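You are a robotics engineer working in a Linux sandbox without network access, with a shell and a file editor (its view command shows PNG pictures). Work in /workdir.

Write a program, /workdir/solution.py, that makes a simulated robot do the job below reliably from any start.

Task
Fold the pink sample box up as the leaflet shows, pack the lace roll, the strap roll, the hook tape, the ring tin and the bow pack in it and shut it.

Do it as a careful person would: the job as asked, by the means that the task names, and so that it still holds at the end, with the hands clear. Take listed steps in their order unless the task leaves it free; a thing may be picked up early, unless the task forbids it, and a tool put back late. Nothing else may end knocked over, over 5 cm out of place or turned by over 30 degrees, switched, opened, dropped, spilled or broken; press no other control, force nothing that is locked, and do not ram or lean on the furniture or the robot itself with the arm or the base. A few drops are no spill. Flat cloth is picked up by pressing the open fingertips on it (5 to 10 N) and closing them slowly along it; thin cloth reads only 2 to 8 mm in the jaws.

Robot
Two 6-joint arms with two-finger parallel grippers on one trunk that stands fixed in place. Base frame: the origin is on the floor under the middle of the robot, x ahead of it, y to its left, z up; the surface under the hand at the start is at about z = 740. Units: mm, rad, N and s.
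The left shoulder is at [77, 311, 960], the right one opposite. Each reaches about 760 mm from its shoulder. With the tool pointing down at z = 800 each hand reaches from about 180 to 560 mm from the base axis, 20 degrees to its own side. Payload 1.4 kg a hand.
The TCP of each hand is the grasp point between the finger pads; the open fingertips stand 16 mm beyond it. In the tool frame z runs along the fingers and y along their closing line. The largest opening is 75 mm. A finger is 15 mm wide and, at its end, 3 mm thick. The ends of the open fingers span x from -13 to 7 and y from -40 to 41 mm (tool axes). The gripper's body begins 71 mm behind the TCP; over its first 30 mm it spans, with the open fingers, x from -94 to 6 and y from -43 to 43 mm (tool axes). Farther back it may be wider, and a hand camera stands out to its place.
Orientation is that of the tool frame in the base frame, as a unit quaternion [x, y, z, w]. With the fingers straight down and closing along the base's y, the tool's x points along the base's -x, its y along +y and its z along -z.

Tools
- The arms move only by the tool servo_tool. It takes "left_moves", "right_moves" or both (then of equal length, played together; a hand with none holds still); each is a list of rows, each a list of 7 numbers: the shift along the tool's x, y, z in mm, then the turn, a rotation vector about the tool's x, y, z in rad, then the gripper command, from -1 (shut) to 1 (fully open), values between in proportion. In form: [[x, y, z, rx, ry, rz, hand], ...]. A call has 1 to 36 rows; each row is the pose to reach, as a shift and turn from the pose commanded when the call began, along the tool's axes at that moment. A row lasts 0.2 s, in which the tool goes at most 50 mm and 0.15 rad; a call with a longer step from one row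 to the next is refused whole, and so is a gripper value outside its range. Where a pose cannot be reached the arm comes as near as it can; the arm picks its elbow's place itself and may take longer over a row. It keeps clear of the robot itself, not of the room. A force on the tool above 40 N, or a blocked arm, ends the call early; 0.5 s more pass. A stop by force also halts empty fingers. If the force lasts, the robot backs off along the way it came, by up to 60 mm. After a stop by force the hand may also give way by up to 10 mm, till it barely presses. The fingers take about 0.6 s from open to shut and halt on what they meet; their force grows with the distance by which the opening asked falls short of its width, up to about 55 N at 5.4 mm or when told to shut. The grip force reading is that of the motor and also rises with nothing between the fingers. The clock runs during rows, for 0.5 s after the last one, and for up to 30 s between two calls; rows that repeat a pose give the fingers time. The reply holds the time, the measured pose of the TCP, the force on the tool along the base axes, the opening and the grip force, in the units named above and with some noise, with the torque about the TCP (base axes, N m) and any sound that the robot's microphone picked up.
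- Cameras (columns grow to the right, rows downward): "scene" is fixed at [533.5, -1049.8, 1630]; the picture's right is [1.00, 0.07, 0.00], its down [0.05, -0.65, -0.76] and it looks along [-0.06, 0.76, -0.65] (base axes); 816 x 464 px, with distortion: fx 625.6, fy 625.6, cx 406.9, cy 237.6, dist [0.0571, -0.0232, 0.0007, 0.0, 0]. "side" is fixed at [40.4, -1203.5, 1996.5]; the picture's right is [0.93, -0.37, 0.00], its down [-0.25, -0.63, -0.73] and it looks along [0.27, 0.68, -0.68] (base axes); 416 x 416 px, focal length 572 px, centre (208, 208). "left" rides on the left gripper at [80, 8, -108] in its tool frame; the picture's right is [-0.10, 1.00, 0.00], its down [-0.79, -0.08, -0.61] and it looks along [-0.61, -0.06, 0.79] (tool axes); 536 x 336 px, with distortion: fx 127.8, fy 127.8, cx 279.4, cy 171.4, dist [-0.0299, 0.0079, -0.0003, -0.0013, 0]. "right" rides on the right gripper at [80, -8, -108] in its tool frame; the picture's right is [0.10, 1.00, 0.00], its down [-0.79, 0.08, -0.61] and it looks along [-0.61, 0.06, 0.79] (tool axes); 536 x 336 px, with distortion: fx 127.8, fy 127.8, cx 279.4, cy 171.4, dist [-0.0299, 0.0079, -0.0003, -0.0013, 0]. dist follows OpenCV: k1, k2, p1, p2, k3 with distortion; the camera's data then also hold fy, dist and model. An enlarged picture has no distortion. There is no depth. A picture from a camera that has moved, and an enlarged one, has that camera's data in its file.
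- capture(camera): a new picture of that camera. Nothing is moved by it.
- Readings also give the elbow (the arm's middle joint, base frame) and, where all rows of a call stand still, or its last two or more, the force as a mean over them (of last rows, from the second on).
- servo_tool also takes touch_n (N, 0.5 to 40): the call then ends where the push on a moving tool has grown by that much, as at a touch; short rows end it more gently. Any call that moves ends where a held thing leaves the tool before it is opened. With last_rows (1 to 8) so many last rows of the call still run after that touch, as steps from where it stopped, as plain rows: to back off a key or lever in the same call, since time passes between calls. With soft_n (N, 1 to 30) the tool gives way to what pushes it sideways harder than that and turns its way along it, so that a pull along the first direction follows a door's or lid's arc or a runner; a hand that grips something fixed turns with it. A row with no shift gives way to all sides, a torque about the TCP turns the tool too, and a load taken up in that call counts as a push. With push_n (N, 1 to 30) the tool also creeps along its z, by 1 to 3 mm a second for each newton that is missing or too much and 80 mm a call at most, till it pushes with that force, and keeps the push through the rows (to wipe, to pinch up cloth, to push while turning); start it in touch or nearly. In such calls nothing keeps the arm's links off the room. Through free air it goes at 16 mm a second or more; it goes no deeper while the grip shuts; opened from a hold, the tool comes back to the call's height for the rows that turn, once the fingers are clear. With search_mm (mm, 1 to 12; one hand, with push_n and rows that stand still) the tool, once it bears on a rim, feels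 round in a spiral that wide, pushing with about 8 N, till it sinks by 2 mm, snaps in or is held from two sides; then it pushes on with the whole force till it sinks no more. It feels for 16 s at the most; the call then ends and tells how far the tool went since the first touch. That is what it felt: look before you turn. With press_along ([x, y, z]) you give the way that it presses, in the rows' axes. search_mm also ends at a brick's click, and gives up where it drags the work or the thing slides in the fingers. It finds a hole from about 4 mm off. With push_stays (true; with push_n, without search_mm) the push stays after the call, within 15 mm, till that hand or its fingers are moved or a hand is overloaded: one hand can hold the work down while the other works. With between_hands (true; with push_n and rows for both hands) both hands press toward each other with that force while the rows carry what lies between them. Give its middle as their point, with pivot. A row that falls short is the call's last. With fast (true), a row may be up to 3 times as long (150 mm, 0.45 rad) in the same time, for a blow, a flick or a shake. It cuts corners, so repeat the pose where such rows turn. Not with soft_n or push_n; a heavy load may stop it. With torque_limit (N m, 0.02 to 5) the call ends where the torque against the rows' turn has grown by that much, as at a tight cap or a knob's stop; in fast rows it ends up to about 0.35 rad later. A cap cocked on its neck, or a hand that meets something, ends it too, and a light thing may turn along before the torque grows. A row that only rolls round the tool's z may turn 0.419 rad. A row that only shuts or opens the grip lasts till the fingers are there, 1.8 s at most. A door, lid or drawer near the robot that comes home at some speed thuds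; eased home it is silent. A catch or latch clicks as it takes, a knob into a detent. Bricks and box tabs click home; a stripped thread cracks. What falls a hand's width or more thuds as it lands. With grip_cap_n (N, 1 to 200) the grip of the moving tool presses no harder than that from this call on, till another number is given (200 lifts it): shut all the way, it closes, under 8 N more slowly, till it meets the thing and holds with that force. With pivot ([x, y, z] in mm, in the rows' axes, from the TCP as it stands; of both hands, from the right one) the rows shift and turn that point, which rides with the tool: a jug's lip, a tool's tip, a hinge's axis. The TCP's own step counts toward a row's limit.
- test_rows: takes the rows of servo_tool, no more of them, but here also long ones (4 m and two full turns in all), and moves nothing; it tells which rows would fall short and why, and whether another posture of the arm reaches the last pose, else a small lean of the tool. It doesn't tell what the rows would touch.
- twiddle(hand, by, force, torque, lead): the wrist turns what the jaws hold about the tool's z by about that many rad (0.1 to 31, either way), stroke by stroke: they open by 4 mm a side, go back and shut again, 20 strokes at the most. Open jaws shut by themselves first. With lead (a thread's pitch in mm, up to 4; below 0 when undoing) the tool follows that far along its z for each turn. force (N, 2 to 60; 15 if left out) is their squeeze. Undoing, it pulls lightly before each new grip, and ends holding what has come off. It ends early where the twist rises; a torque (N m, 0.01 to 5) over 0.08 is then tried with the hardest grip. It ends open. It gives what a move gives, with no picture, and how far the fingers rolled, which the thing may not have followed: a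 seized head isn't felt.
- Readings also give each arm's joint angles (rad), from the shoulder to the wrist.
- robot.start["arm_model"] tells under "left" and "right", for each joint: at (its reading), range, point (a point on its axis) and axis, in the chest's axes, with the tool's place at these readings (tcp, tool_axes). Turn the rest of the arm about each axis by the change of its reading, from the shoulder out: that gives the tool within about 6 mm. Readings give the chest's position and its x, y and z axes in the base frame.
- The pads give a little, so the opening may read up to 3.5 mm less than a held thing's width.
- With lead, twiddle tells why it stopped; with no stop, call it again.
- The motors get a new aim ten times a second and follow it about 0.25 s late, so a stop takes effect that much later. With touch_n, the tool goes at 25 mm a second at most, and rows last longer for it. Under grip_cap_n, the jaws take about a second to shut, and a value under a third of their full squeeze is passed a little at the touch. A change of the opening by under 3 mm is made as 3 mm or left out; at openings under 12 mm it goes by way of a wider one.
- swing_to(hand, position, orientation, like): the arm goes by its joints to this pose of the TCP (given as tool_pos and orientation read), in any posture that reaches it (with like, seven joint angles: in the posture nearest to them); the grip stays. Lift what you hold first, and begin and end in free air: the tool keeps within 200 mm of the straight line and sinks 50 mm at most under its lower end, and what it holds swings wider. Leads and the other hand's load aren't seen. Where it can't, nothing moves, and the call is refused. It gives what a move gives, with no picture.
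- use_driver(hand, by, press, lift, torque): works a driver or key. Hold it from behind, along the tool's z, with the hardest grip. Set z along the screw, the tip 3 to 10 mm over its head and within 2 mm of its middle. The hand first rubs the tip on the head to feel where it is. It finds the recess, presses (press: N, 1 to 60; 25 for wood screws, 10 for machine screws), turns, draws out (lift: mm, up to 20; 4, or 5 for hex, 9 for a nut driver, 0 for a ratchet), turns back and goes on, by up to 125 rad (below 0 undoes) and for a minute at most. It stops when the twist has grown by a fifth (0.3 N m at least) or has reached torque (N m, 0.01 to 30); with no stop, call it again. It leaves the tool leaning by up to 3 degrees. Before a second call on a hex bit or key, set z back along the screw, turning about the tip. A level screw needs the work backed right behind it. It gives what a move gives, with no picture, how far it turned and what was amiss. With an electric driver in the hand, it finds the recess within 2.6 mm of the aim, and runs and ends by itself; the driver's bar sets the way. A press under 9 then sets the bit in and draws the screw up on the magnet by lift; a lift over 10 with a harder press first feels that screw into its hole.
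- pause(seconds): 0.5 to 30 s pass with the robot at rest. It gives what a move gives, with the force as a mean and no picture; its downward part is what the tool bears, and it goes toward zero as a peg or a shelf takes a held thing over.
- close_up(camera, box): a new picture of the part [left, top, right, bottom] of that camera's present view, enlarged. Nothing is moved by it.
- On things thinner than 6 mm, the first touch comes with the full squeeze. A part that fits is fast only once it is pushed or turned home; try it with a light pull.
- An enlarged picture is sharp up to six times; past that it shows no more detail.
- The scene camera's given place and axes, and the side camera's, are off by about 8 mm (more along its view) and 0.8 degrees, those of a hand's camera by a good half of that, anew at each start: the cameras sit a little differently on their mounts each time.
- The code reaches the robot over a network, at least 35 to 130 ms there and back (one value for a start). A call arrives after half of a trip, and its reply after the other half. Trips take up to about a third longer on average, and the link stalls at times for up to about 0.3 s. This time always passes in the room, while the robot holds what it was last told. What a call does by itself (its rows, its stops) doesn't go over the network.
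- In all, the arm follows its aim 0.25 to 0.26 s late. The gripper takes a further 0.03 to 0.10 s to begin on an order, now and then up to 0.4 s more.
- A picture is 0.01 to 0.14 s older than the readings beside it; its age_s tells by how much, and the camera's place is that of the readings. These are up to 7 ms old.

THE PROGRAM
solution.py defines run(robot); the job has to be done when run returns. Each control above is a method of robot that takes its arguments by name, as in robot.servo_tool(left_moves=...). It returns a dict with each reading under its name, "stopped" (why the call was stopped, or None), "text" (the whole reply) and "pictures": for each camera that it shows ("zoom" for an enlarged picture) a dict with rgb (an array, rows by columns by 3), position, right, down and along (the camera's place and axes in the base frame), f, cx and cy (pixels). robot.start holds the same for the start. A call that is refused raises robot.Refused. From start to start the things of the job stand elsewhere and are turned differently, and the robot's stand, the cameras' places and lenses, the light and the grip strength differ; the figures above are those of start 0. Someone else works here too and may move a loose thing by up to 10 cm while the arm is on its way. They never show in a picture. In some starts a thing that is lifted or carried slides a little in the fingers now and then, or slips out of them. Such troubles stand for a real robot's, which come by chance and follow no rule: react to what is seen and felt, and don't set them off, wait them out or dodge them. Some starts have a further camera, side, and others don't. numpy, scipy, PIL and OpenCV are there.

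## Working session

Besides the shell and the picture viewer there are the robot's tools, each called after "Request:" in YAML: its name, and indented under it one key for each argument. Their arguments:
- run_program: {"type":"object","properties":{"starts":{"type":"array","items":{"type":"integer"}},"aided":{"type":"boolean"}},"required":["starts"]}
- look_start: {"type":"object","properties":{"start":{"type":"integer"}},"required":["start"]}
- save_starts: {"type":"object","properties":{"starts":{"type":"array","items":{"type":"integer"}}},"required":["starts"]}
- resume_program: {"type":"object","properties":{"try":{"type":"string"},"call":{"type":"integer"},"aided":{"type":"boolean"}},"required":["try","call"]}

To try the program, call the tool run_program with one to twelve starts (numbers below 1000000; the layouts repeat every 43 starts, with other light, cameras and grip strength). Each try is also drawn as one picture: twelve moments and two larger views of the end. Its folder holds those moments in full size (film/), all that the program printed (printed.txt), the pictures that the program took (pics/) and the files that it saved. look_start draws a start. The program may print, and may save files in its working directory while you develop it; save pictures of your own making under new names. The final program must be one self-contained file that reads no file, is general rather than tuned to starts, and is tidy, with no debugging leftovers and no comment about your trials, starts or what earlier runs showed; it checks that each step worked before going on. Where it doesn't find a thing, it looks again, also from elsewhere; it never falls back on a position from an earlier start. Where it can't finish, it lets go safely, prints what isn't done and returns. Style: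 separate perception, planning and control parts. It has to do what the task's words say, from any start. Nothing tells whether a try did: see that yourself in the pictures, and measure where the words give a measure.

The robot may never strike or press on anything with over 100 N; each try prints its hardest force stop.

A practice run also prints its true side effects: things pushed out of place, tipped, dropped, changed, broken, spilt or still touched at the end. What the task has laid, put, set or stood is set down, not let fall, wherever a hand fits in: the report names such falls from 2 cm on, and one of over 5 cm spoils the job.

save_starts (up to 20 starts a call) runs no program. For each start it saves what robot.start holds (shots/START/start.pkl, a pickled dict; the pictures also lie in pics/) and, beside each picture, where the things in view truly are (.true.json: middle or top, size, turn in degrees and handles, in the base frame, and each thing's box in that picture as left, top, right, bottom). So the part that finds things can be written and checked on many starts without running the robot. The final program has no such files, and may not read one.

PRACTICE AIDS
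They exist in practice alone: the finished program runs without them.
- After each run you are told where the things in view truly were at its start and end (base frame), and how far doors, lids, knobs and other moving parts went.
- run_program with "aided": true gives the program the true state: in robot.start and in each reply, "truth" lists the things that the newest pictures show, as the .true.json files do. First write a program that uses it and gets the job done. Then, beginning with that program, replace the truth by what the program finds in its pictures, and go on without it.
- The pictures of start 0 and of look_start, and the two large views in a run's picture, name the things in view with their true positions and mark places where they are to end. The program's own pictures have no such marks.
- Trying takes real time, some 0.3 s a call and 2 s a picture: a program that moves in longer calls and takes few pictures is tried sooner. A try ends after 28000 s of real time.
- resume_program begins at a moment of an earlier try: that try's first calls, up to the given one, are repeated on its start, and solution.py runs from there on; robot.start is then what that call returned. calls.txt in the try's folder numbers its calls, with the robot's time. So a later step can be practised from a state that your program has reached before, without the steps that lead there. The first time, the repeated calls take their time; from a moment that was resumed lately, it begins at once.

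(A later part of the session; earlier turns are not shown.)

View /workdir/runs/002_start0/pics/001_zoom.png

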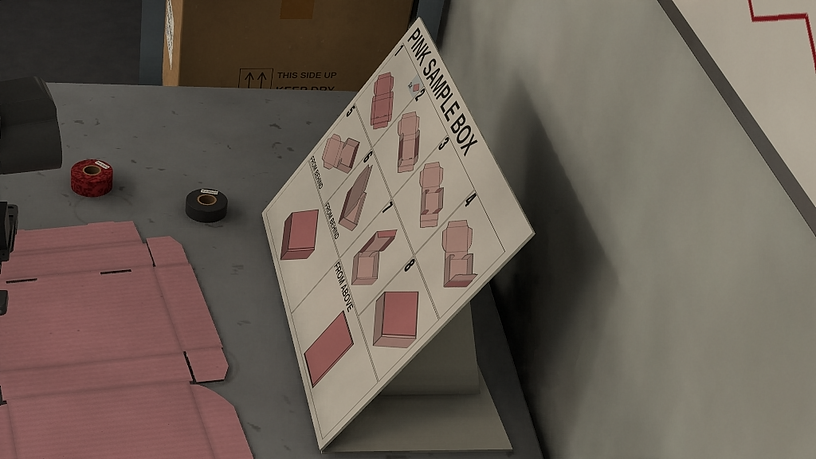

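View /workdir/runs/002_start0/pics/002_zoom.png

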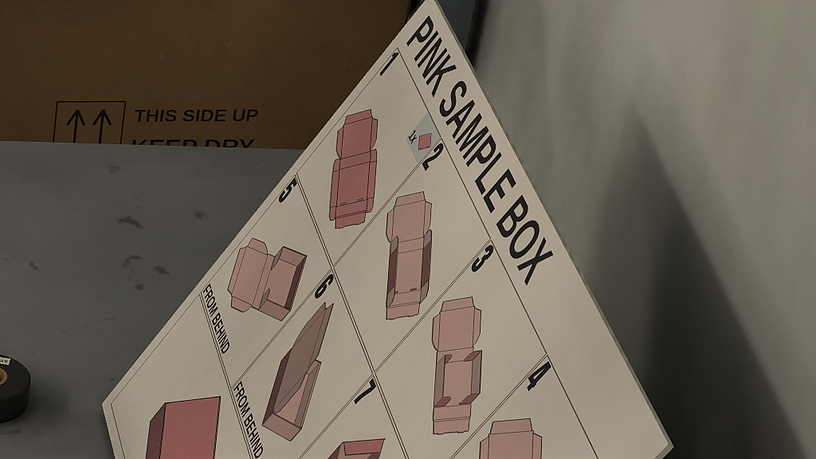

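View /workdir/runs/002_start0/pics/004_zoom.png

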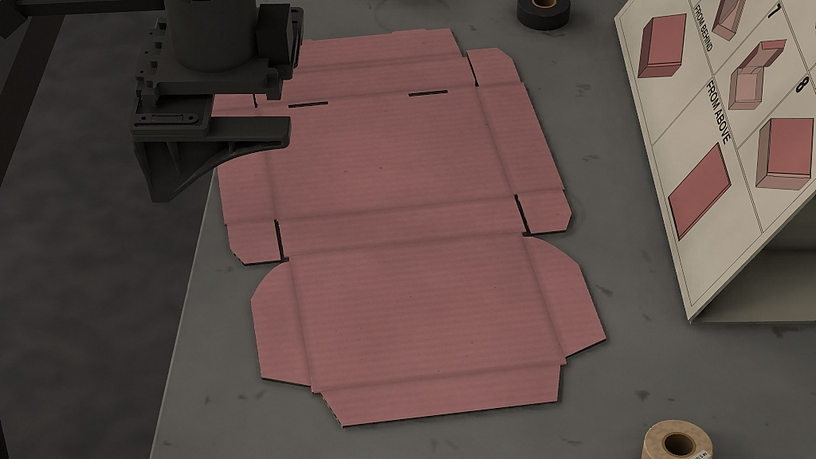

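View /workdir/runs/002_start0/film.png

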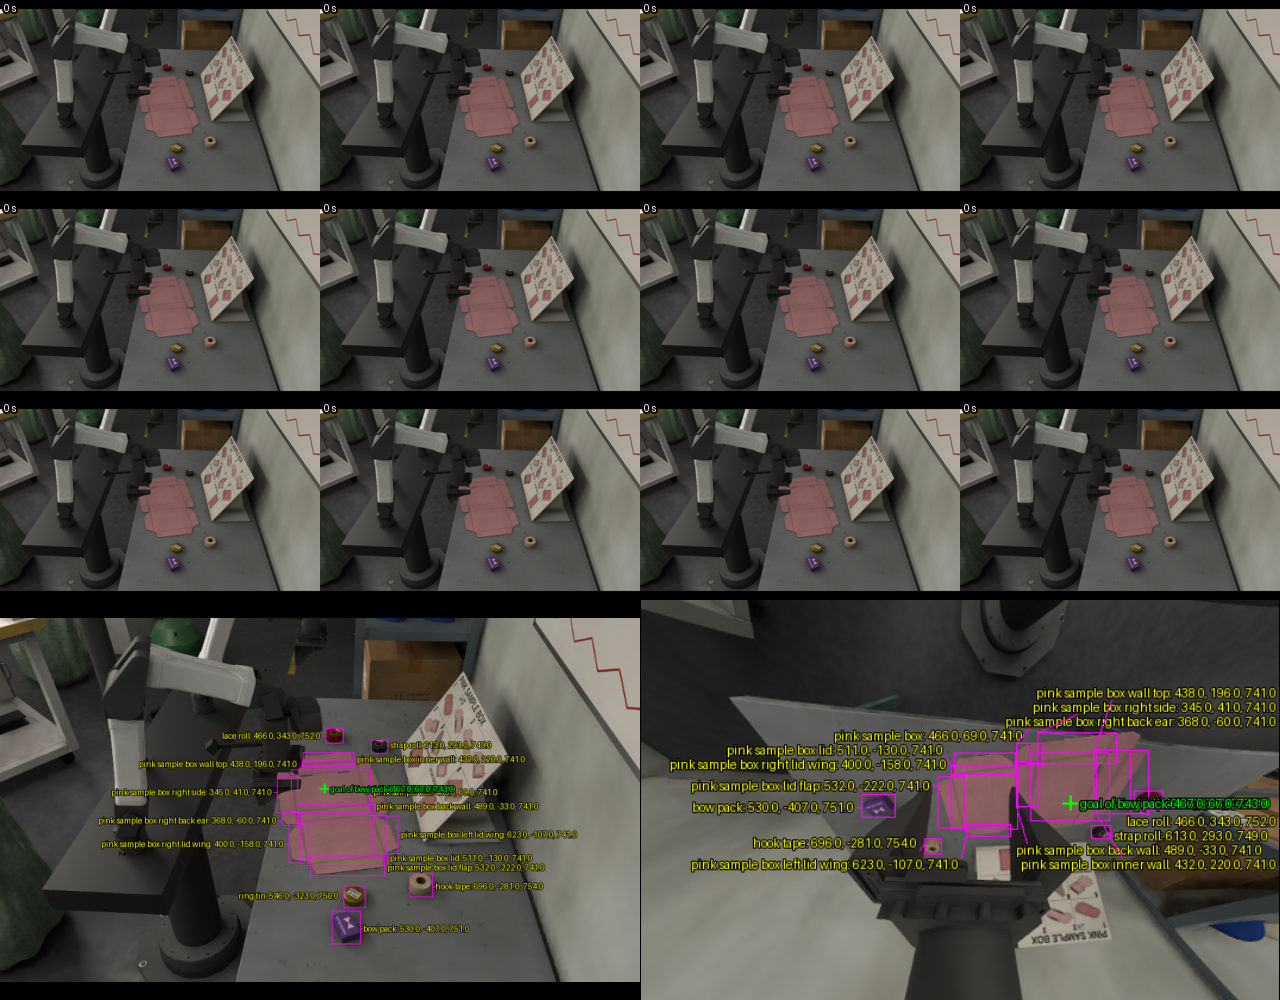

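```bash
cd /workdir; mkdir -p w; cat > w/mont.py <<'E'
import cv2, numpy as np, sys
def mont(files, cols, out, scale=1.0, labels=None):
    ims=[cv2.imread(f) if isinstance(f,str) else f for f in files]
    ims=[cv2.resize(i,None,fx=scale,fy=scale,interpolation=cv2.INTER_AREA) if scale!=1 else i.copy() for i in ims]
    h=max(i.shape[0] for i in ims); w=max(i.shape[1] for i in ims)
    rows=(len(ims)+cols-1)//cols
    M=np.zeros((rows*h,cols*w,3),np.uint8)
    for k,i in enumerate(ims):
        if labels: cv2.putText(i,str(labels[k]),(4,16),cv2.FONT_HERSHEY_SIMPLEX,0.55,(0,255,255),1,cv2.LINE_AA)
        M[(k//cols)*h:(k//cols)*h+i.shape[0],(k%cols)*w:(k%cols)*w+i.shape[1]]=i
    cv2.imwrite(out,M)
if __name__=='__main__':
    mont(sys.argv[4:],int(sys.argv[2]),sys.argv[1],float(sys.argv[3]),[f.split('/')[-1] for f in sys.argv[4:]])
E
python3 -c "
import sys; sys.path.insert(0,'w')
from mont import *
mont(['shots/%d/pics/000_scene.png'%i for i in range(20)],4,'w/m.png',0.6,list(range(20)))
import json,pickle
for i in range(20):
  s=pickle.load(open('shots/%d/start.pkl'%i,'rb'))
  T={}
  for c in s['pictures']:
    for t in json.load(open('shots/%d/pics/000_%s.true.json'%(i,c)))['things']: T[t['name']]=t
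  p=s['pictures']['scene']
  print(i,list(s['pictures']),p['position'],p['along'],p['f'],p['rgb'].shape, s['left_tool_pos'],s['right_tool_pos'],s['chest position'])
  for n in ['pink sample box','lace roll','strap roll','hook tape','ring tin','bow pack']:
    if n in T: print('    ',n,T[n]['centre'],T[n]['size'],T[n]['yaw'])
  print('    ',[n for n in T if n not in ['pink sample box','lace roll','strap roll','hook tape','ring tin','bow pack'] and not n.startswith('pink')])
"
cat > solution.py <<'E'
import numpy as np, pickle
def run(robot):
    for y in (60,130,200):
        robot.close_up(camera='scene', box=[515,y,651,y+77])
E
```

```text
0 ['scene', 'right', 'left', 'side'] [  533.5 -1049.8  1630. ] [-0.0555  0.7603 -0.6472] 625.6 (464, 816, 3) [335.9, 513.6, 951.6] [336.4, -202.4, 951.4] [0.0, 0.2, 959.9]
     pink sample box [466.0, 69.0, 741.0] [203.0, 163.0, 3.0] -167.0
     lace roll [466.0, 343.0, 752.0] [54.0, 54.0, 24.0] 137.0
     strap roll [613.0, 293.0, 749.0] [52.0, 52.0, 18.0] 169.0
     hook tape [696.0, -281.0, 754.0] [48.0, 48.0, 28.0] 41.0
     ring tin [546.0, -323.0, 750.0] [47.0, 47.0, 20.0] -33.0
     bow pack [530.0, -407.0, 751.0] [60.0, 40.0, 22.0] -65.0
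     []
1 ['scene', 'right', 'left', 'side'] [   2.1  786.9 1360.8] [ 0.3973 -0.7133 -0.5773] 518.5 (464, 816, 3) [320.4, 231.5, 1023.2] [287.9, -428.4, 951.8] [0.1, -0.0, 960.0]
     pink sample box [431.0, 102.0, 741.0] [203.0, 163.0, 3.0] 150.0
     lace roll [308.0, 447.0, 752.0] [54.0, 54.0, 24.0] 171.0
     strap roll [460.0, 472.0, 749.0] [52.0, 52.0, 18.0] 177.0
     hook tape [541.0, -120.0, 754.0] [48.0, 48.0, 28.0] -79.0
     ring tin [566.0, -203.0, 750.0] [47.0, 47.0, 20.0] -43.0
     bow pack [356.0, -266.0, 751.0] [60.0, 40.0, 22.0] -119.0
     []
2 ['scene', 'right', 'left', 'side'] [ 137.8 -818.9 1371.6] [ 0.256   0.7854 -0.5635] 533.0 (464, 816, 3) [315.6, 106.5, 952.8] [292.3, -160.0, 1020.3] [0.1, 0.0, 960.0]
     pink sample box [387.0, -8.0, 741.0] [203.0, 163.0, 3.0] 43.0
     lace roll [476.0, 331.0, 752.0] [54.0, 54.0, 24.0] 38.0
     strap roll [269.0, 362.0, 749.0] [52.0, 52.0, 18.0] 61.0
     hook tape [451.0, -411.0, 754.0] [48.0, 48.0, 28.0] 102.0
     ring tin [478.0, -262.0, 750.0] [47.0, 47.0, 20.0] -73.0
     bow pack [353.0, -288.0, 751.0] [60.0, 40.0, 22.0] -63.0
     []
3 ['scene', 'right', 'left', 'side'] [ 184.9 -838.  1379. ] [ 0.1308  0.7563 -0.641 ] 569.3 (464, 816, 3) [316.5, 105.0, 952.7] [342.7, -196.1, 952.4] [0.1, -0.2, 960.0]
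     pink sample box [459.0, 14.0, 741.0] [203.0, 163.0, 3.0] -174.0
     lace roll [405.0, 261.0, 752.0] [54.0, 54.0, 24.0] 75.0
     strap roll [299.0, 207.0, 749.0] [52.0, 52.0, 18.0] -148.0
     hook tape [243.0, -223.0, 754.0] [48.0, 48.0, 28.0] 6.0
     ring tin [316.0, -343.0, 750.0] [47.0, 47.0, 20.0] 70.0
     bow pack [476.0, -453.0, 751.0] [60.0, 40.0, 22.0] -45.0
     []
4 ['scene', 'right', 'left', 'side'] [  48.4 -413.3 1664.4] [ 0.3927  0.4689 -0.7912] 625.6 (464, 816, 3) [289.4, 567.5, 953.0] [285.1, -429.5, 1014.9] [-0.0, -0.1, 960.2]
     pink sample box [453.0, 146.0, 741.0] [203.0, 163.0, 3.0] -178.0
     lace roll [411.0, 403.0, 752.0] [54.0, 54.0, 24.0] -141.0
     strap roll [511.0, 431.0, 749.0] [52.0, 52.0, 18.0] 128.0
     hook tape [481.0, -229.0, 754.0] [48.0, 48.0, 28.0] 5.0
     ring tin [348.0, -229.0, 750.0] [47.0, 47.0, 20.0] 10.0
     bow pack [621.0, -213.0, 751.0] [60.0, 40.0, 22.0] 161.0
     ['moulded cup']
5 ['scene', 'right', 'left', 'side'] [ 799.6 -556.  1638.4] [-0.4248  0.4695 -0.774 ] 504.6 (464, 816, 3) [263.0, 458.3, 998.3] [313.2, -110.7, 951.1] [-0.0, -0.2, 960.1]
     pink sample box [464.0, 96.0, 741.0] [203.0, 163.0, 3.0] 163.0
     lace roll [644.0, 369.0, 752.0] [54.0, 54.0, 24.0] 51.0
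     strap roll [501.0, 389.0, 749.0] [52.0, 52.0, 18.0] 53.0
     hook tape [448.0, -458.0, 754.0] [48.0, 48.0, 28.0] -179.0
     ring tin [441.0, -293.0, 750.0] [47.0, 47.0, 20.0] -109.0
     bow pack [557.0, -252.0, 751.0] [60.0, 40.0, 22.0] -63.0
     []
6 ['scene', 'right', 'left', 'side'] [  76.7  488.7 1628.4] [ 0.3126 -0.5404 -0.7812] 433.9 (464, 816, 3) [273.2, 444.9, 983.6] [249.4, -482.9, 1002.1] [0.0, 0.2, 960.1]
     pink sample box [425.0, 72.0, 741.0] [203.0, 163.0, 3.0] 148.0
     lace roll [534.0, 398.0, 752.0] [54.0, 54.0, 24.0] 6.0
     strap roll [340.0, 325.0, 749.0] [52.0, 52.0, 18.0] 63.0
     hook tape [609.0, -400.0, 754.0] [48.0, 48.0, 28.0] 89.0
     ring tin [384.0, -371.0, 750.0] [47.0, 47.0, 20.0] 131.0
     bow pack [516.0, -464.0, 751.0] [60.0, 40.0, 22.0] 144.0
     ['moulded cup']
7 ['scene', 'right', 'left', 'side'] [ 107.  1426.1 1843.6] [ 0.1219 -0.8054 -0.58  ] 625.6 (464, 816, 3) [296.3, 154.2, 998.3] [324.8, -525.8, 951.4] [0.0, -0.1, 960.1]
     pink sample box [431.0, 50.0, 741.0] [203.0, 163.0, 3.0] -177.0
     lace roll [440.0, 459.0, 752.0] [54.0, 54.0, 24.0] -165.0
     strap roll [578.0, 340.0, 749.0] [52.0, 52.0, 18.0] 76.0
     hook tape [344.0, -388.0, 754.0] [48.0, 48.0, 28.0] -150.0
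     ring tin [652.0, -282.0, 750.0] [47.0, 47.0, 20.0] 179.0
     bow pack [290.0, -302.0, 751.0] [60.0, 40.0, 22.0] -105.0
     []
8 ['scene', 'right', 'left', 'side'] [  15.1  814.4 1392.9] [ 0.3963 -0.6794 -0.6176] 557.2 (464, 816, 3) [332.7, 213.7, 952.6] [271.1, -27.8, 952.2] [0.1, 0.1, 960.1]
     pink sample box [437.0, 170.0, 741.0] [203.0, 163.0, 3.0] 17.0
     lace roll [688.0, 434.0, 752.0] [54.0, 54.0, 24.0] 0.0
     strap roll [524.0, 506.0, 749.0] [52.0, 52.0, 18.0] -83.0
     hook tape [338.0, -212.0, 754.0] [48.0, 48.0, 28.0] -118.0
     ring tin [365.0, -137.0, 750.0] [47.0, 47.0, 20.0] -81.0
     bow pack [412.0, -317.0, 751.0] [60.0, 40.0, 22.0] -5.0
     []
9 ['scene', 'right', 'left', 'side'] [ 415.1 -823.5 1502.3] [-0.135   0.6684 -0.7315] 576.7 (464, 816, 3) [287.9, 424.3, 970.9] [308.8, -246.3, 1016.4] [0.1, -0.1, 959.9]
     pink sample box [405.0, -26.0, 741.0] [203.0, 163.0, 3.0] -157.0
     lace roll [533.0, 262.0, 752.0] [54.0, 54.0, 24.0] 152.0
     strap roll [636.0, 362.0, 749.0] [52.0, 52.0, 18.0] 23.0
     hook tape [326.0, -462.0, 754.0] [48.0, 48.0, 28.0] 70.0
     ring tin [567.0, -388.0, 750.0] [47.0, 47.0, 20.0] -132.0
     bow pack [338.0, -356.0, 751.0] [60.0, 40.0, 22.0] -26.0
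     []
10 ['scene', 'right', 'left', 'side'] [ 653.4 -293.2 1640. ] [-0.3563  0.3697 -0.8581] 520.7 (464, 816, 3) [300.5, 254.7, 1002.4] [272.1, -27.2, 951.9] [0.1, 0.0, 960.0]
     pink sample box [397.0, 146.0, 741.0] [203.0, 163.0, 3.0] -166.0
     lace roll [369.0, 567.0, 752.0] [54.0, 54.0, 24.0] 21.0
     strap roll [462.0, 459.0, 749.0] [52.0, 52.0, 18.0] 66.0
     hook tape [284.0, -179.0, 754.0] [48.0, 48.0, 28.0] 161.0
     ring tin [297.0, -259.0, 750.0] [47.0, 47.0, 20.0] 88.0
     bow pack [410.0, -240.0, 751.0] [60.0, 40.0, 22.0] 135.0
     []
11 ['scene', 'right', 'left', 'side'] [ 112.   992.3 2236.1] [ 0.0947 -0.5578 -0.8245] 625.6 (464, 816, 3) [291.5, 162.7, 1016.3] [313.2, -115.8, 997.8] [-0.0, 0.0, 960.0]
     pink sample box [338.0, 135.0, 741.0] [203.0, 163.0, 3.0] -157.0
     lace roll [359.0, 393.0, 752.0] [54.0, 54.0, 24.0] 138.0
     strap roll [222.0, 348.0, 749.0] [52.0, 52.0, 18.0] 66.0
     hook tape [214.0, -195.0, 754.0] [48.0, 48.0, 28.0] 145.0
     ring tin [267.0, -364.0, 750.0] [47.0, 47.0, 20.0] -92.0
     bow pack [305.0, -243.0, 751.0] [60.0, 40.0, 22.0] 149.0
     []
12 ['scene', 'right', 'left', 'side'] [ -25.   725.4 1438.7] [ 0.4448 -0.5892 -0.6745] 553.0 (464, 816, 3) [298.8, 147.3, 1019.7] [312.7, -114.3, 951.3] [-0.0, 0.1, 960.0]
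     pink sample box [427.0, 128.0, 741.0] [203.0, 163.0, 3.0] -175.0
     lace roll [335.0, 485.0, 752.0] [54.0, 54.0, 24.0] 19.0
     strap roll [416.0, 361.0, 749.0] [52.0, 52.0, 18.0] 48.0
     hook tape [372.0, -323.0, 754.0] [48.0, 48.0, 28.0] 112.0
     ring tin [302.0, -202.0, 750.0] [47.0, 47.0, 20.0] 17.0
     bow pack [538.0, -235.0, 751.0] [60.0, 40.0, 22.0] -171.0
     []
13 ['scene', 'right', 'left', 'side'] [ 217.2  773.3 1472.2] [ 0.2647 -0.6783 -0.6855] 486.8 (464, 816, 3) [294.6, 157.5, 992.0] [275.6, -442.7, 1001.4] [0.0, -0.0, 960.0]
     pink sample box [443.0, 67.0, 741.0] [203.0, 163.0, 3.0] 146.0
     lace roll [530.0, 325.0, 752.0] [54.0, 54.0, 24.0] 146.0
     strap roll [476.0, 478.0, 749.0] [52.0, 52.0, 18.0] 161.0
     hook tape [483.0, -189.0, 754.0] [48.0, 48.0, 28.0] 142.0
     ring tin [447.0, -298.0, 750.0] [47.0, 47.0, 20.0] -97.0
     bow pack [603.0, -146.0, 751.0] [60.0, 40.0, 22.0] -76.0
     []
14 ['scene', 'right', 'left', 'side'] [ -681.2 -1359.6  2308.9] [ 0.4949  0.604  -0.6247] 625.6 (464, 816, 3) [286.9, 571.2, 953.0] [360.8, -474.5, 951.2] [0.1, 0.0, 960.1]
     pink sample box [489.0, 62.0, 741.0] [203.0, 163.0, 3.0] 21.0
     lace roll [586.0, 453.0, 752.0] [54.0, 54.0, 24.0] 6.0
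     strap roll [463.0, 572.0, 749.0] [52.0, 52.0, 18.0] 61.0
     hook tape [352.0, -157.0, 754.0] [48.0, 48.0, 28.0] -81.0
     ring tin [493.0, -230.0, 750.0] [47.0, 47.0, 20.0] -30.0
     bow pack [620.0, -156.0, 751.0] [60.0, 40.0, 22.0] -136.0
     []
15 ['scene', 'right', 'left', 'side'] [ 458.7 -789.3 1406.8] [-0.1982  0.7353 -0.6481] 529.4 (464, 816, 3) [317.6, 102.0, 950.9] [284.4, -173.4, 1012.5] [-0.1, 0.1, 960.0]
     pink sample box [421.0, 40.0, 741.0] [203.0, 163.0, 3.0] -163.0
     lace roll [508.0, 377.0, 752.0] [54.0, 54.0, 24.0] 165.0
     strap roll [418.0, 334.0, 749.0] [52.0, 52.0, 18.0] 27.0
     hook tape [356.0, -398.0, 754.0] [48.0, 48.0, 28.0] 81.0
     ring tin [588.0, -338.0, 750.0] [47.0, 47.0, 20.0] 121.0
     bow pack [283.0, -284.0, 751.0] [60.0, 40.0, 22.0] 109.0
     []
16 ['scene', 'right', 'left', 'side'] [-1.2000e+00 -4.2570e+02  1.6855e+03] [ 0.3336  0.3677 -0.868 ] 455.8 (464, 816, 3) [322.3, 528.7, 950.4] [266.3, -459.8, 1002.1] [0.0, 0.1, 960.1]
     pink sample box [442.0, 109.0, 741.0] [203.0, 163.0, 3.0] -173.0
     lace roll [413.0, 350.0, 752.0] [54.0, 54.0, 24.0] 75.0
     strap roll [689.0, 398.0, 749.0] [52.0, 52.0, 18.0] -109.0
     hook tape [462.0, -288.0, 754.0] [48.0, 48.0, 28.0] -115.0
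     ring tin [564.0, -313.0, 750.0] [47.0, 47.0, 20.0] 148.0
     bow pack [320.0, -401.0, 751.0] [60.0, 40.0, 22.0] -11.0
     ['moulded cup']
17 ['scene', 'right', 'left', 'side'] [ 200.6  746.8 1506.1] [ 0.2307 -0.606  -0.7613] 531.5 (464, 816, 3) [328.8, 218.0, 996.5] [354.6, -489.3, 951.6] [0.1, 0.1, 960.1]
     pink sample box [408.0, 158.0, 741.0] [203.0, 163.0, 3.0] 177.0
     lace roll [629.0, 360.0, 752.0] [54.0, 54.0, 24.0] -60.0
     strap roll [377.0, 477.0, 749.0] [52.0, 52.0, 18.0] -143.0
     hook tape [545.0, -200.0, 754.0] [48.0, 48.0, 28.0] -122.0
     ring tin [629.0, -325.0, 750.0] [47.0, 47.0, 20.0] -92.0
     bow pack [449.0, -276.0, 751.0] [60.0, 40.0, 22.0] -6.0
     []
18 ['scene', 'right', 'left', 'side'] [ 717.9 -924.7 1701.9] [-0.2938  0.6405 -0.7095] 625.6 (464, 816, 3) [322.7, 84.8, 951.5] [345.9, -188.3, 951.2] [-0.0, 0.0, 960.0]
     pink sample box [401.0, 8.0, 741.0] [203.0, 163.0, 3.0] 171.0
     lace roll [486.0, 274.0, 752.0] [54.0, 54.0, 24.0] 172.0
     strap roll [411.0, 455.0, 749.0] [52.0, 52.0, 18.0] 52.0
     hook tape [359.0, -376.0, 754.0] [48.0, 48.0, 28.0] -87.0
     ring tin [571.0, -268.0, 750.0] [47.0, 47.0, 20.0] 17.0
     bow pack [438.0, -396.0, 751.0] [60.0, 40.0, 22.0] 68.0
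     []
19 ['scene', 'right', 'left', 'side'] [ 733.7 -728.3 1553.7] [-0.2497  0.6786 -0.6908] 625.6 (464, 816, 3) [344.2, 193.8, 951.8] [349.2, -497.2, 951.8] [-0.2, -0.0, 959.9]
     pink sample box [508.0, 129.0, 741.0] [203.0, 163.0, 3.0] 149.0
     lace roll [399.0, 373.0, 752.0] [54.0, 54.0, 24.0] -15.0
     strap roll [662.0, 398.0, 749.0] [52.0, 52.0, 18.0] -39.0
     hook tape [527.0, -234.0, 754.0] [48.0, 48.0, 28.0] 137.0
     ring tin [364.0, -251.0, 750.0] [47.0, 47.0, 20.0] 129.0
     bow pack [646.0, -250.0, 751.0] [60.0, 40.0, 22.0] -60.0
     []
```

Request:
run_program:
  starts: [0]
  aided: true

```text
start 0: the program ran to its end; ended at 0 s after 3 calls; force stops 0; side effects: none; picture: runs/003_start0/film.png
truly, at the start (base frame, mm): pink sample box middle [466.0, 69.0, 741.0], turned -167.0 degrees; lace roll middle [466.0, 343.0, 752.0], turned 137.0 degrees; pink sample box inside top [467.0, 67.0, 743.0], turned -167.0 degrees; strap roll middle [613.0, 293.0, 749.0], turned 169.0 degrees; hook tape middle [696.0, -281.0, 754.0], turned 41.0 degrees; ring tin middle [546.0, -323.0, 750.0], turned -33.0 degrees; bow pack middle [530.0, -407.0, 751.0], turned -65.0 degrees; pink sample box right lid wing middle [400.0, -158.0, 741.0], turned to 0.0 degrees (shut 90.0, open 0.0); pink sample box right back ear middle [368.0, -60.0, 741.0], turned to 0.0 degrees (shut 90.0, open 0.0); pink sample box lid middle [511.0, -130.0, 741.0], turned to 0.0 degrees (shut 90.0, open 0.0); pink sample box lid flap middle [532.0, -222.0, 741.0], turned to 0.0 degrees (shut 90.0, open 0.0); pink sample box back wall middle [489.0, -33.0, 741.0], turned to -0.0 degrees (shut 90.0, open 0.0); pink sample box right side middle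 [345.0, 41.0, 741.0], turned to 0.0 degrees (shut 90.0, open 0.0); pink sample box inner wall middle [432.0, 220.0, 741.0], turned to 0.0 degrees (shut 90.0, open 0.0); pink sample box left lid wing middle [623.0, -107.0, 741.0], turned to 0.0 degrees (shut 90.0, open 0.0); pink sample box wall top middle [438.0, 196.0, 741.0], turned to -0.0 degrees (shut 90.0, open 0.0)
truly, at the end (base frame, mm): pink sample box middle [466.0, 69.0, 741.0], turned -167.0 degrees; lace roll middle [466.0, 343.0, 752.0], turned 137.0 degrees; pink sample box inside top [467.0, 67.0, 743.0], turned -167.0 degrees; strap roll middle [613.0, 293.0, 749.0], turned 169.0 degrees; hook tape middle [696.0, -281.0, 754.0], turned 41.0 degrees; ring tin middle [546.0, -323.0, 750.0], turned -33.0 degrees; bow pack middle [530.0, -407.0, 751.0], turned -65.0 degrees; pink sample box right lid wing middle [400.0, -158.0, 741.0], turned to 0.0 degrees (shut 90.0, open 0.0); pink sample box right back ear middle [368.0, -60.0, 741.0], turned to 0.0 degrees (shut 90.0, open 0.0); pink sample box lid middle [511.0, -130.0, 741.0], turned to 0.0 degrees (shut 90.0, open 0.0); pink sample box lid flap middle [532.0, -222.0, 741.0], turned to 0.0 degrees (shut 90.0, open 0.0); pink sample box back wall middle [489.0, -33.0, 741.0], turned to -0.0 degrees (shut 90.0, open 0.0); pink sample box right side middle [345.0, 41.0, 741.0], turned to 0.0 degrees (shut 90.0, open 0.0); pink sample box inner wall middle [432.0, 220.0, 741.0], turned to 0.0 degrees (shut 90.0, open 0.0); pink sample box left lid wing middle [623.0, -107.0, 741.0], turned to 0.0 degrees (shut 90.0, open 0.0); pink sample box wall top middle [438.0, 196.0, 741.0], turned to -0.0 degrees (shut 90.0, open 0.0)
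truly, parts that move: pink sample box right lid wing turns from 90 (shut) to 0 (open) degrees: 0 at the start, 0 to 0 on the way, 0 at the end; pink sample box right back ear turns from 90 (shut) to 0 (open) degrees: 0 at the start, 0 to 0 on the way, 0 at the end; pink sample box lid turns from 90 (shut) to 0 (open) degrees: 0 at the start, 0 to 0 on the way, 0 at the end; pink sample box lid flap turns from 90 (shut) to 0 (open) degrees: 0 at the start, 0 to 0 on the way, 0 at the end; pink sample box back wall turns from 90 (shut) to 0 (open) degrees: -0 at the start, -0 to -0 on the way, -0 at the end; pink sample box right side turns from 90 (shut) to 0 (open) degrees: 0 at the start, 0 to 0 on the way, 0 at the end; pink sample box inner wall turns from 90 (shut) to 0 (open) degrees: 0 at the start, 0 to 0 on the way, 0 at the end; pink sample box left lid wing turns from 90 (shut) to 0 (open) degrees: 0 at the start, 0 to 0 on the way, 0 at the end
```

View /workdir/w/m.png

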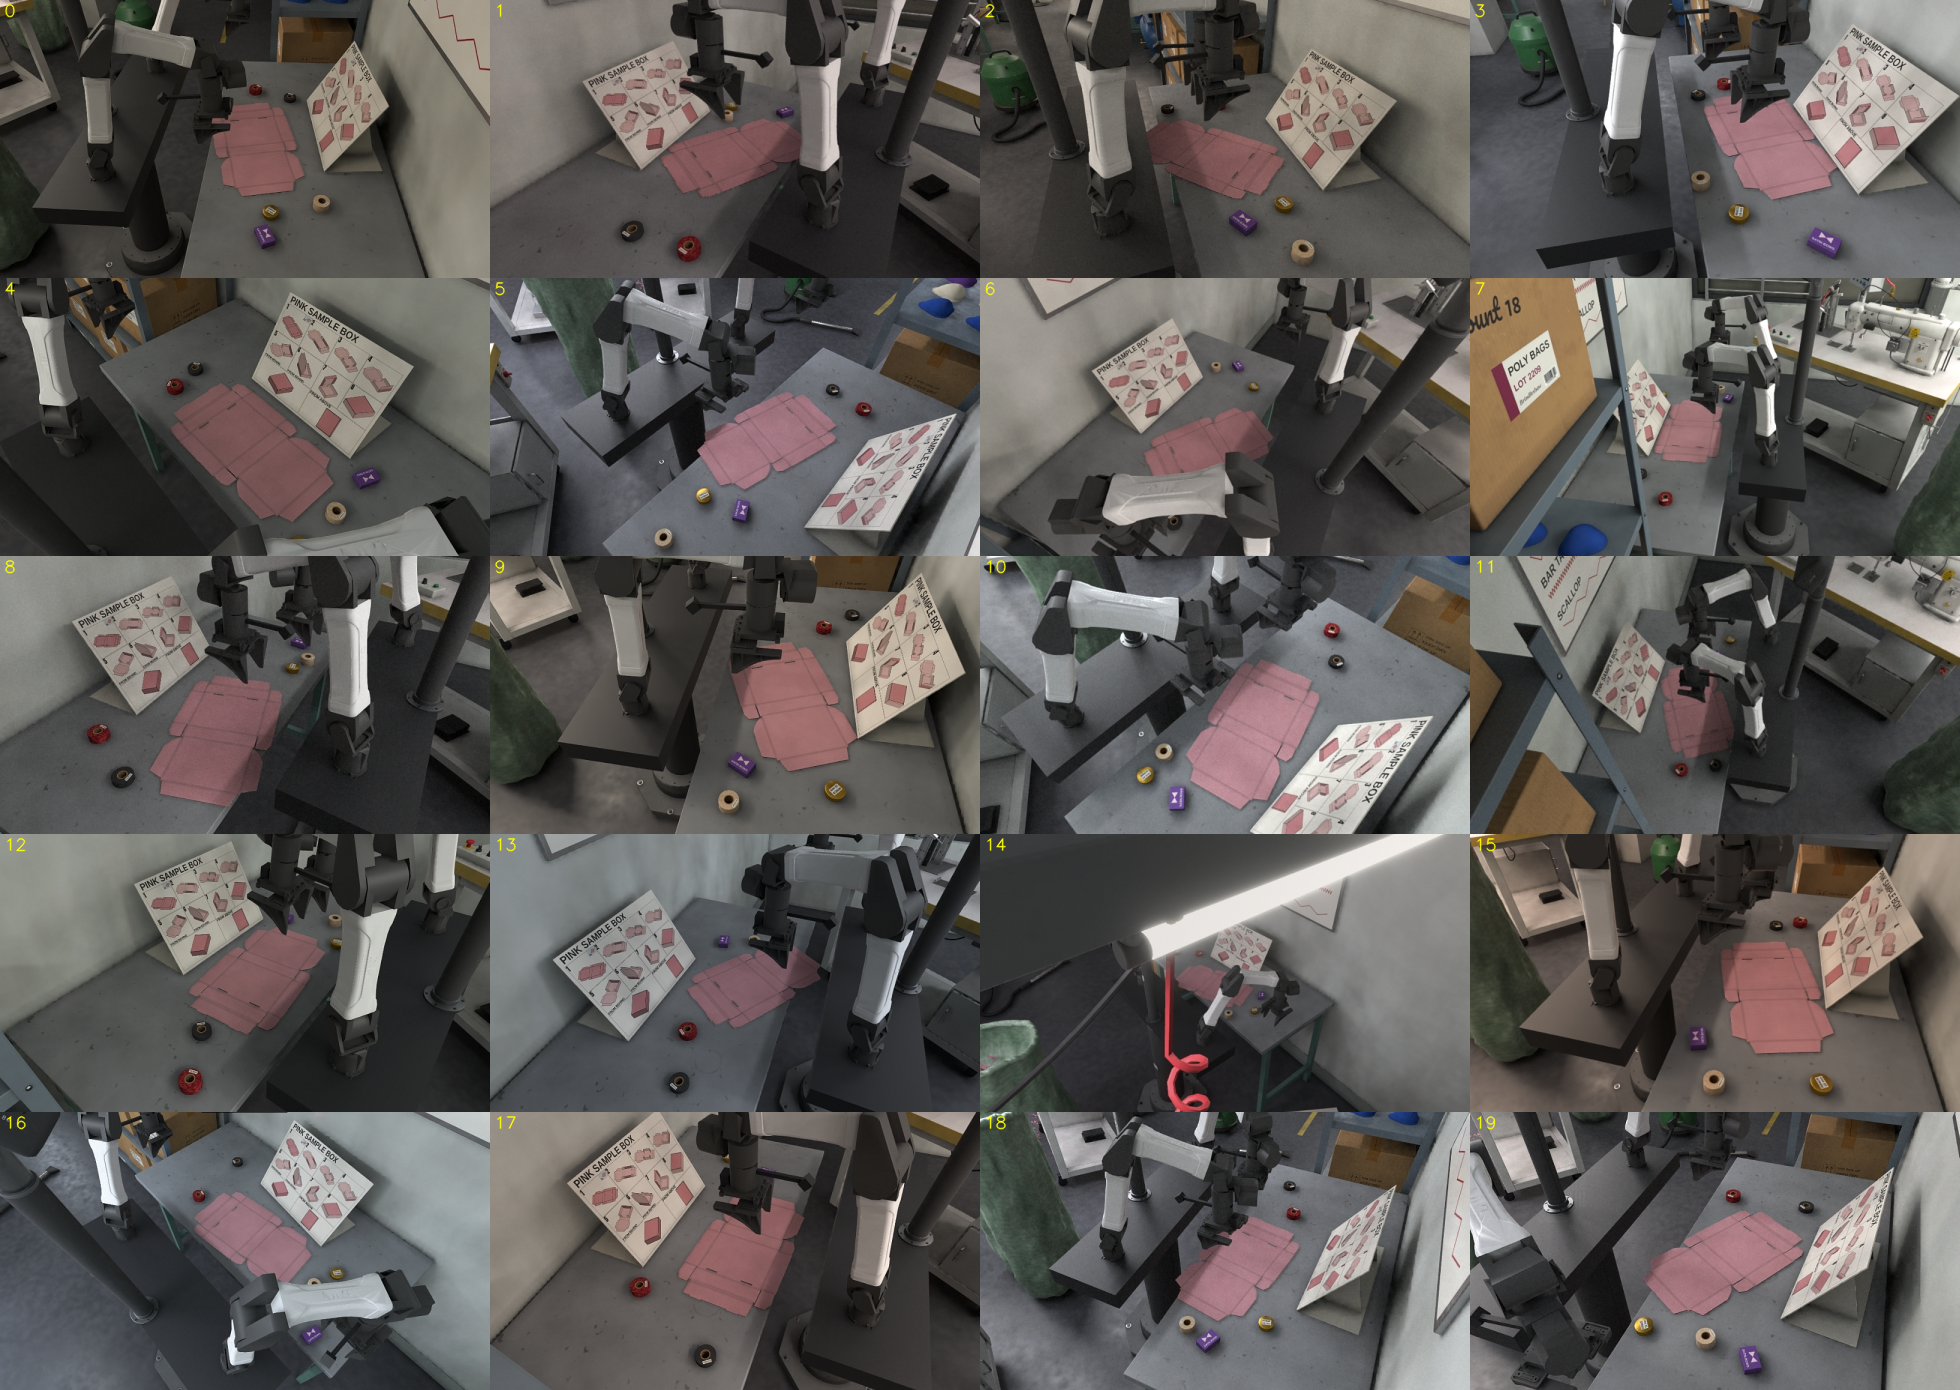

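```bash
cd /workdir; cat > solution.py <<'E'
import numpy as np, pickle
def run(robot):
    robot.close_up(camera='scene', box=[400,10,700,310])
    for y in (15,80,145,210):
      for x in (420,550):
        robot.close_up(camera='scene', box=[x,y,x+140,y+80])
    robot.close_up(camera='scene', box=[270,160,570,420])
    for y in (165,240,315):
      for x in (280,420):
        robot.close_up(camera='scene', box=[x,y,x+150,y+90])
E
```

```text
(no output)
```

Request:
run_program:
  starts: [4]
  aided: true

```text
start 4: the program ran to its end; ended at 2 s after 16 calls; force stops 0; side effects: none; picture: runs/004_start4/film.png
truly, at the start (base frame, mm): pink sample box middle [453.0, 146.0, 741.0], turned -178.0 degrees; lace roll middle [411.0, 403.0, 752.0], turned -141.0 degrees; pink sample box inside top [453.0, 145.0, 743.0], turned -178.0 degrees; strap roll middle [511.0, 431.0, 749.0], turned 128.0 degrees; hook tape middle [481.0, -229.0, 754.0], turned 5.0 degrees; ring tin middle [348.0, -229.0, 750.0], turned 10.0 degrees; bow pack middle [621.0, -213.0, 751.0], turned 161.0 degrees; pink sample box inner wall middle [446.0, 302.0, 741.0], turned to 0.0 degrees (shut 90.0, open 0.0); pink sample box right front ear middle [324.0, 248.0, 741.0], turned to -0.0 degrees (shut 90.0, open 0.0); pink sample box wall top middle [447.0, 276.0, 741.0], turned to -0.0 degrees (shut 90.0, open 0.0); pink sample box front wall middle [448.0, 250.0, 741.0], turned to -0.0 degrees (shut 90.0, open 0.0); moulded cup middle [592.0, 846.0, 1000.0], turned 180.0 degrees; pink sample box lid flap middle [465.0, -151.0, 741.0], turned to 0.0 degrees (shut 90.0, open 0.0)
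truly, at the end (base frame, mm): pink sample box middle [453.0, 146.0, 741.0], turned -178.0 degrees; lace roll middle [411.0, 403.0, 752.0], turned -141.0 degrees; pink sample box inside top [453.0, 145.0, 743.0], turned -178.0 degrees; strap roll middle [511.0, 431.0, 749.0], turned 128.0 degrees; hook tape middle [481.0, -229.0, 754.0], turned 5.0 degrees; ring tin middle [348.0, -229.0, 750.0], turned 10.0 degrees; bow pack middle [621.0, -213.0, 751.0], turned 161.0 degrees; pink sample box inner wall middle [446.0, 302.0, 741.0], turned to 0.0 degrees (shut 90.0, open 0.0); pink sample box right front ear middle [324.0, 248.0, 741.0], turned to -0.0 degrees (shut 90.0, open 0.0); pink sample box wall top middle [447.0, 276.0, 741.0], turned to -0.0 degrees (shut 90.0, open 0.0); pink sample box front wall middle [448.0, 250.0, 741.0], turned to -0.0 degrees (shut 90.0, open 0.0); moulded cup middle [592.0, 846.0, 1000.0], turned 180.0 degrees; pink sample box lid flap middle [465.0, -151.0, 741.0], turned to 0.0 degrees (shut 90.0, open 0.0)
truly, parts that move: pink sample box inner wall turns from 90 (shut) to 0 (open) degrees: 0 at the start, 0 to 0 on the way, 0 at the end; pink sample box right front ear turns from 90 (shut) to 0 (open) degrees: -0 at the start, -0 to -0 on the way, -0 at the end; pink sample box wall top turns from 90 (shut) to 0 (open) degrees: -0 at the start, -0 to -0 on the way, -0 at the end; pink sample box front wall turns from 90 (shut) to 0 (open) degrees: -0 at the start, -0 to -0 on the way, -0 at the end; pink sample box lid flap turns from 90 (shut) to 0 (open) degrees: 0 at the start, 0 to 0 on the way, 0 at the end
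```

```bash
cd /workdir; cat > w/cam.py <<'E'
import cv2, numpy as np, json
def load(base):
    d=json.load(open(base+'.json'))
    d['rgb']=cv2.imread(base+'.png')[:,:,::-1].copy()
    return d
def proj(c,P):
    P=np.asarray(P,float); sh=P.shape[:-1]; P=P.reshape(-1,3)-np.array(c['position'])
    z=P@np.array(c['along']); x=P@np.array(c['right'])/z; y=P@np.array(c['down'])/z
    if c.get('dist') is not None:
        k1,k2,p1,p2,k3=c['dist']; r2=x*x+y*y; g=1+k1*r2+k2*r2**2+k3*r2**3
        x,y=x*g+2*p1*x*y+p2*(r2+2*x*x), y*g+p1*(r2+2*y*y)+2*p2*x*y
    return np.stack([c['f']*x+c['cx'],c.get('fy',c['f'])*y+c['cy']],-1).reshape(sh+(2,))
E
python3 - <<'E'
import sys; sys.path.insert(0,'w')
from cam import *
d='runs/004_start4/pics/'
s=load(d+'000_scene')
cv2.imwrite('w/a.png',cv2.resize(s['rgb'][:,:,::-1],None,fx=2,fy=2))
E
```

```text
(no output)
```

View /workdir/w/a.png

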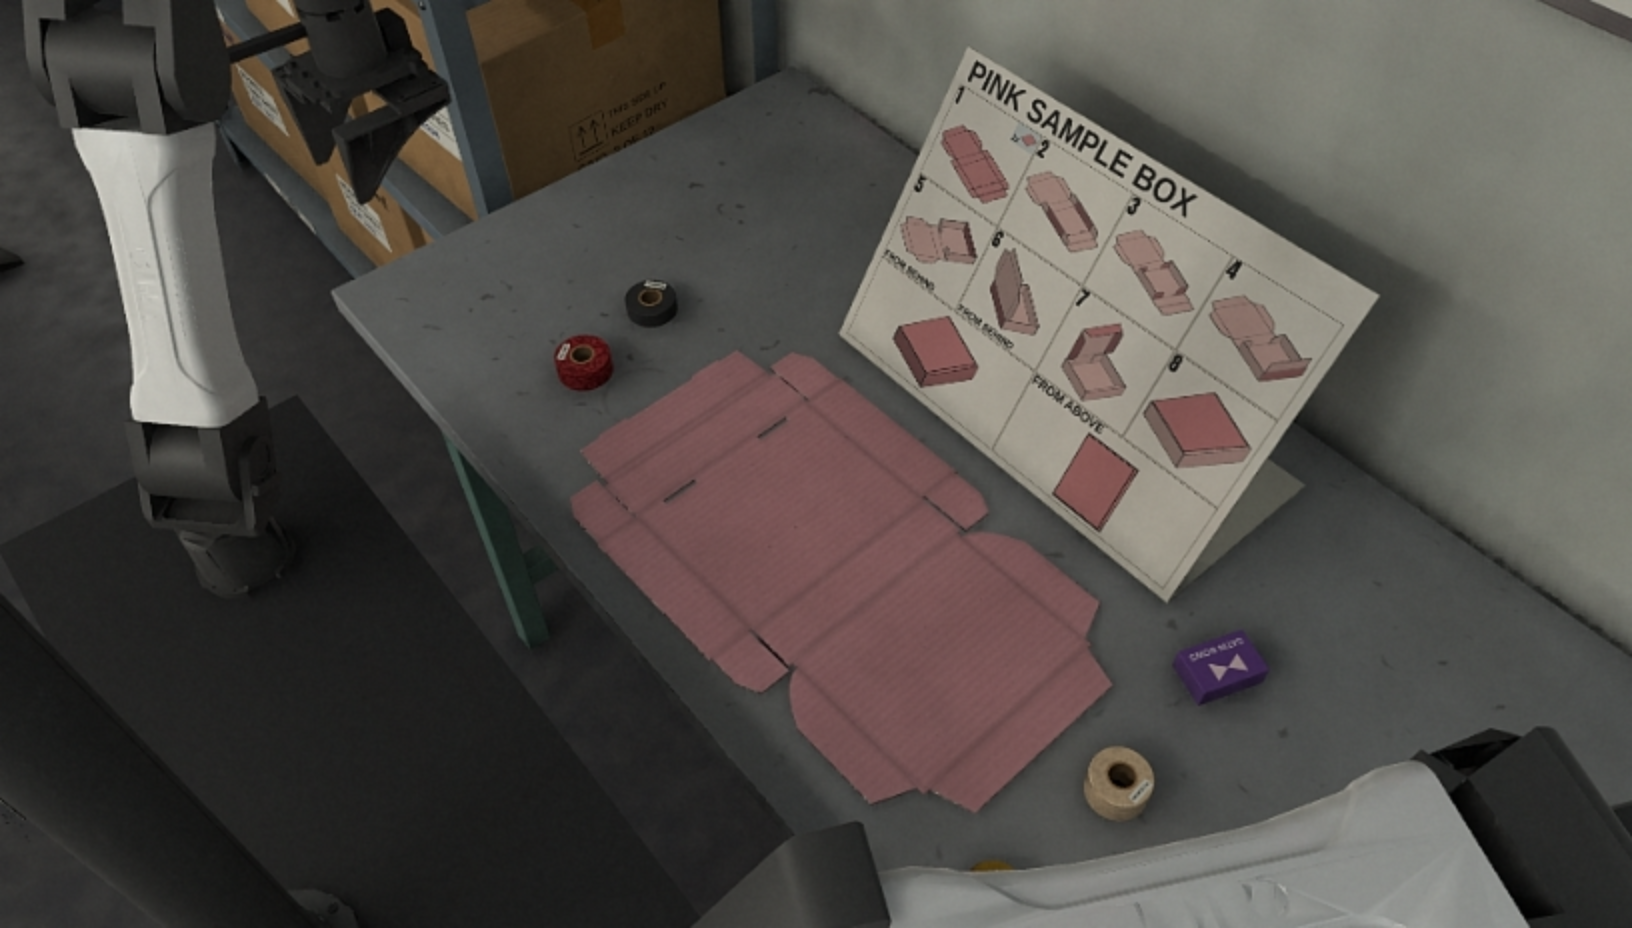

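```bash
cd /workdir; python3 - <<'E'
import sys; sys.path.insert(0,'w')
from cam import *
d='runs/004_start4/pics/'
s=load(d+'000_scene')
print({k:v for k,v in s.items() if k!='rgb'})
pts=np.array([[967,46],[1379,296],[1167,602],[839,333]],float)/2
K=np.array([[s['f'],0,s['cx']],[0,s['fy'],s['cy']],[0,0,1]])
un=cv2.undistortPoints(pts[:,None],K,np.array(s['dist']))[:,0]
W,H=1900,1420
Hm=cv2.getPerspectiveTransform(np.float32([[0,0],[W,0],[W,H],[0,H]]),np.float32(un))
u,v=np.meshgrid(np.arange(W),np.arange(H))
n=cv2.perspectiveTransform(np.stack([u,v],-1).reshape(-1,1,2).astype(np.float32),Hm).reshape(H,W,2)
out=np.zeros((H,W,3),np.uint8)
for i in range(1,10):
    c=load(d+'%03d_zoom'%i)
    mx=(n[...,0]*c['f']+c['cx']).astype(np.float32); my=(n[...,1]*c['f']+c['cy']).astype(np.float32)
    h,w=c['rgb'].shape[:2]
    ok=(mx>1)&(my>1)&(mx<w-2)&(my<h-2)
    out[ok]=cv2.remap(c['rgb'],mx,my,cv2.INTER_CUBIC)[ok]
cv2.imwrite('w/leaf.png',np.clip(out[:,:,::-1]*1.4,0,255).astype(np.uint8))
# blank
a=np.radians(-178); R=np.array([[np.cos(a),-np.sin(a)],[np.sin(a),np.cos(a)]])
S=3
xs=np.arange(-180,180,1/S); ys=np.arange(-200,340,1/S)
X,Y=np.meshgrid(xs,ys,indexing='ij')
P=np.concatenate([np.stack([X,Y],-1)@R.T+[453,146],np.full(X.shape+(1,),743)],-1)
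out=np.zeros(X.shape+(3,),np.uint8)
for i in range(10,17):
    c=load(d+'%03d_zoom'%i)
    q=proj(c,P).astype(np.float32); mx,my=q[...,0],q[...,1]
    h,w=c['rgb'].shape[:2]
    ok=(mx>1)&(my>1)&(mx<w-2)&(my<h-2)
    out[ok]=cv2.remap(c['rgb'],mx.copy(),my.copy(),cv2.INTER_CUBIC)[ok]
cv2.imwrite('w/blank.png',np.clip(out[:,:,::-1]*1.5,0,255).astype(np.uint8))
E
```

```text
{'position': [48.4, -413.3, 1664.4], 'right': [0.7667, -0.642, 0.0], 'down': [-0.5079, -0.6066, -0.6116], 'along': [0.3927, 0.4689, -0.7912], 'f': 625.6, 'cx': 406.9, 'cy': 237.6, 'fy': 625.6, 'dist': [0.0571, -0.0232, 0.0007, 0.0, 0], 'model': 'radial', 'age_s': 0.096}
```

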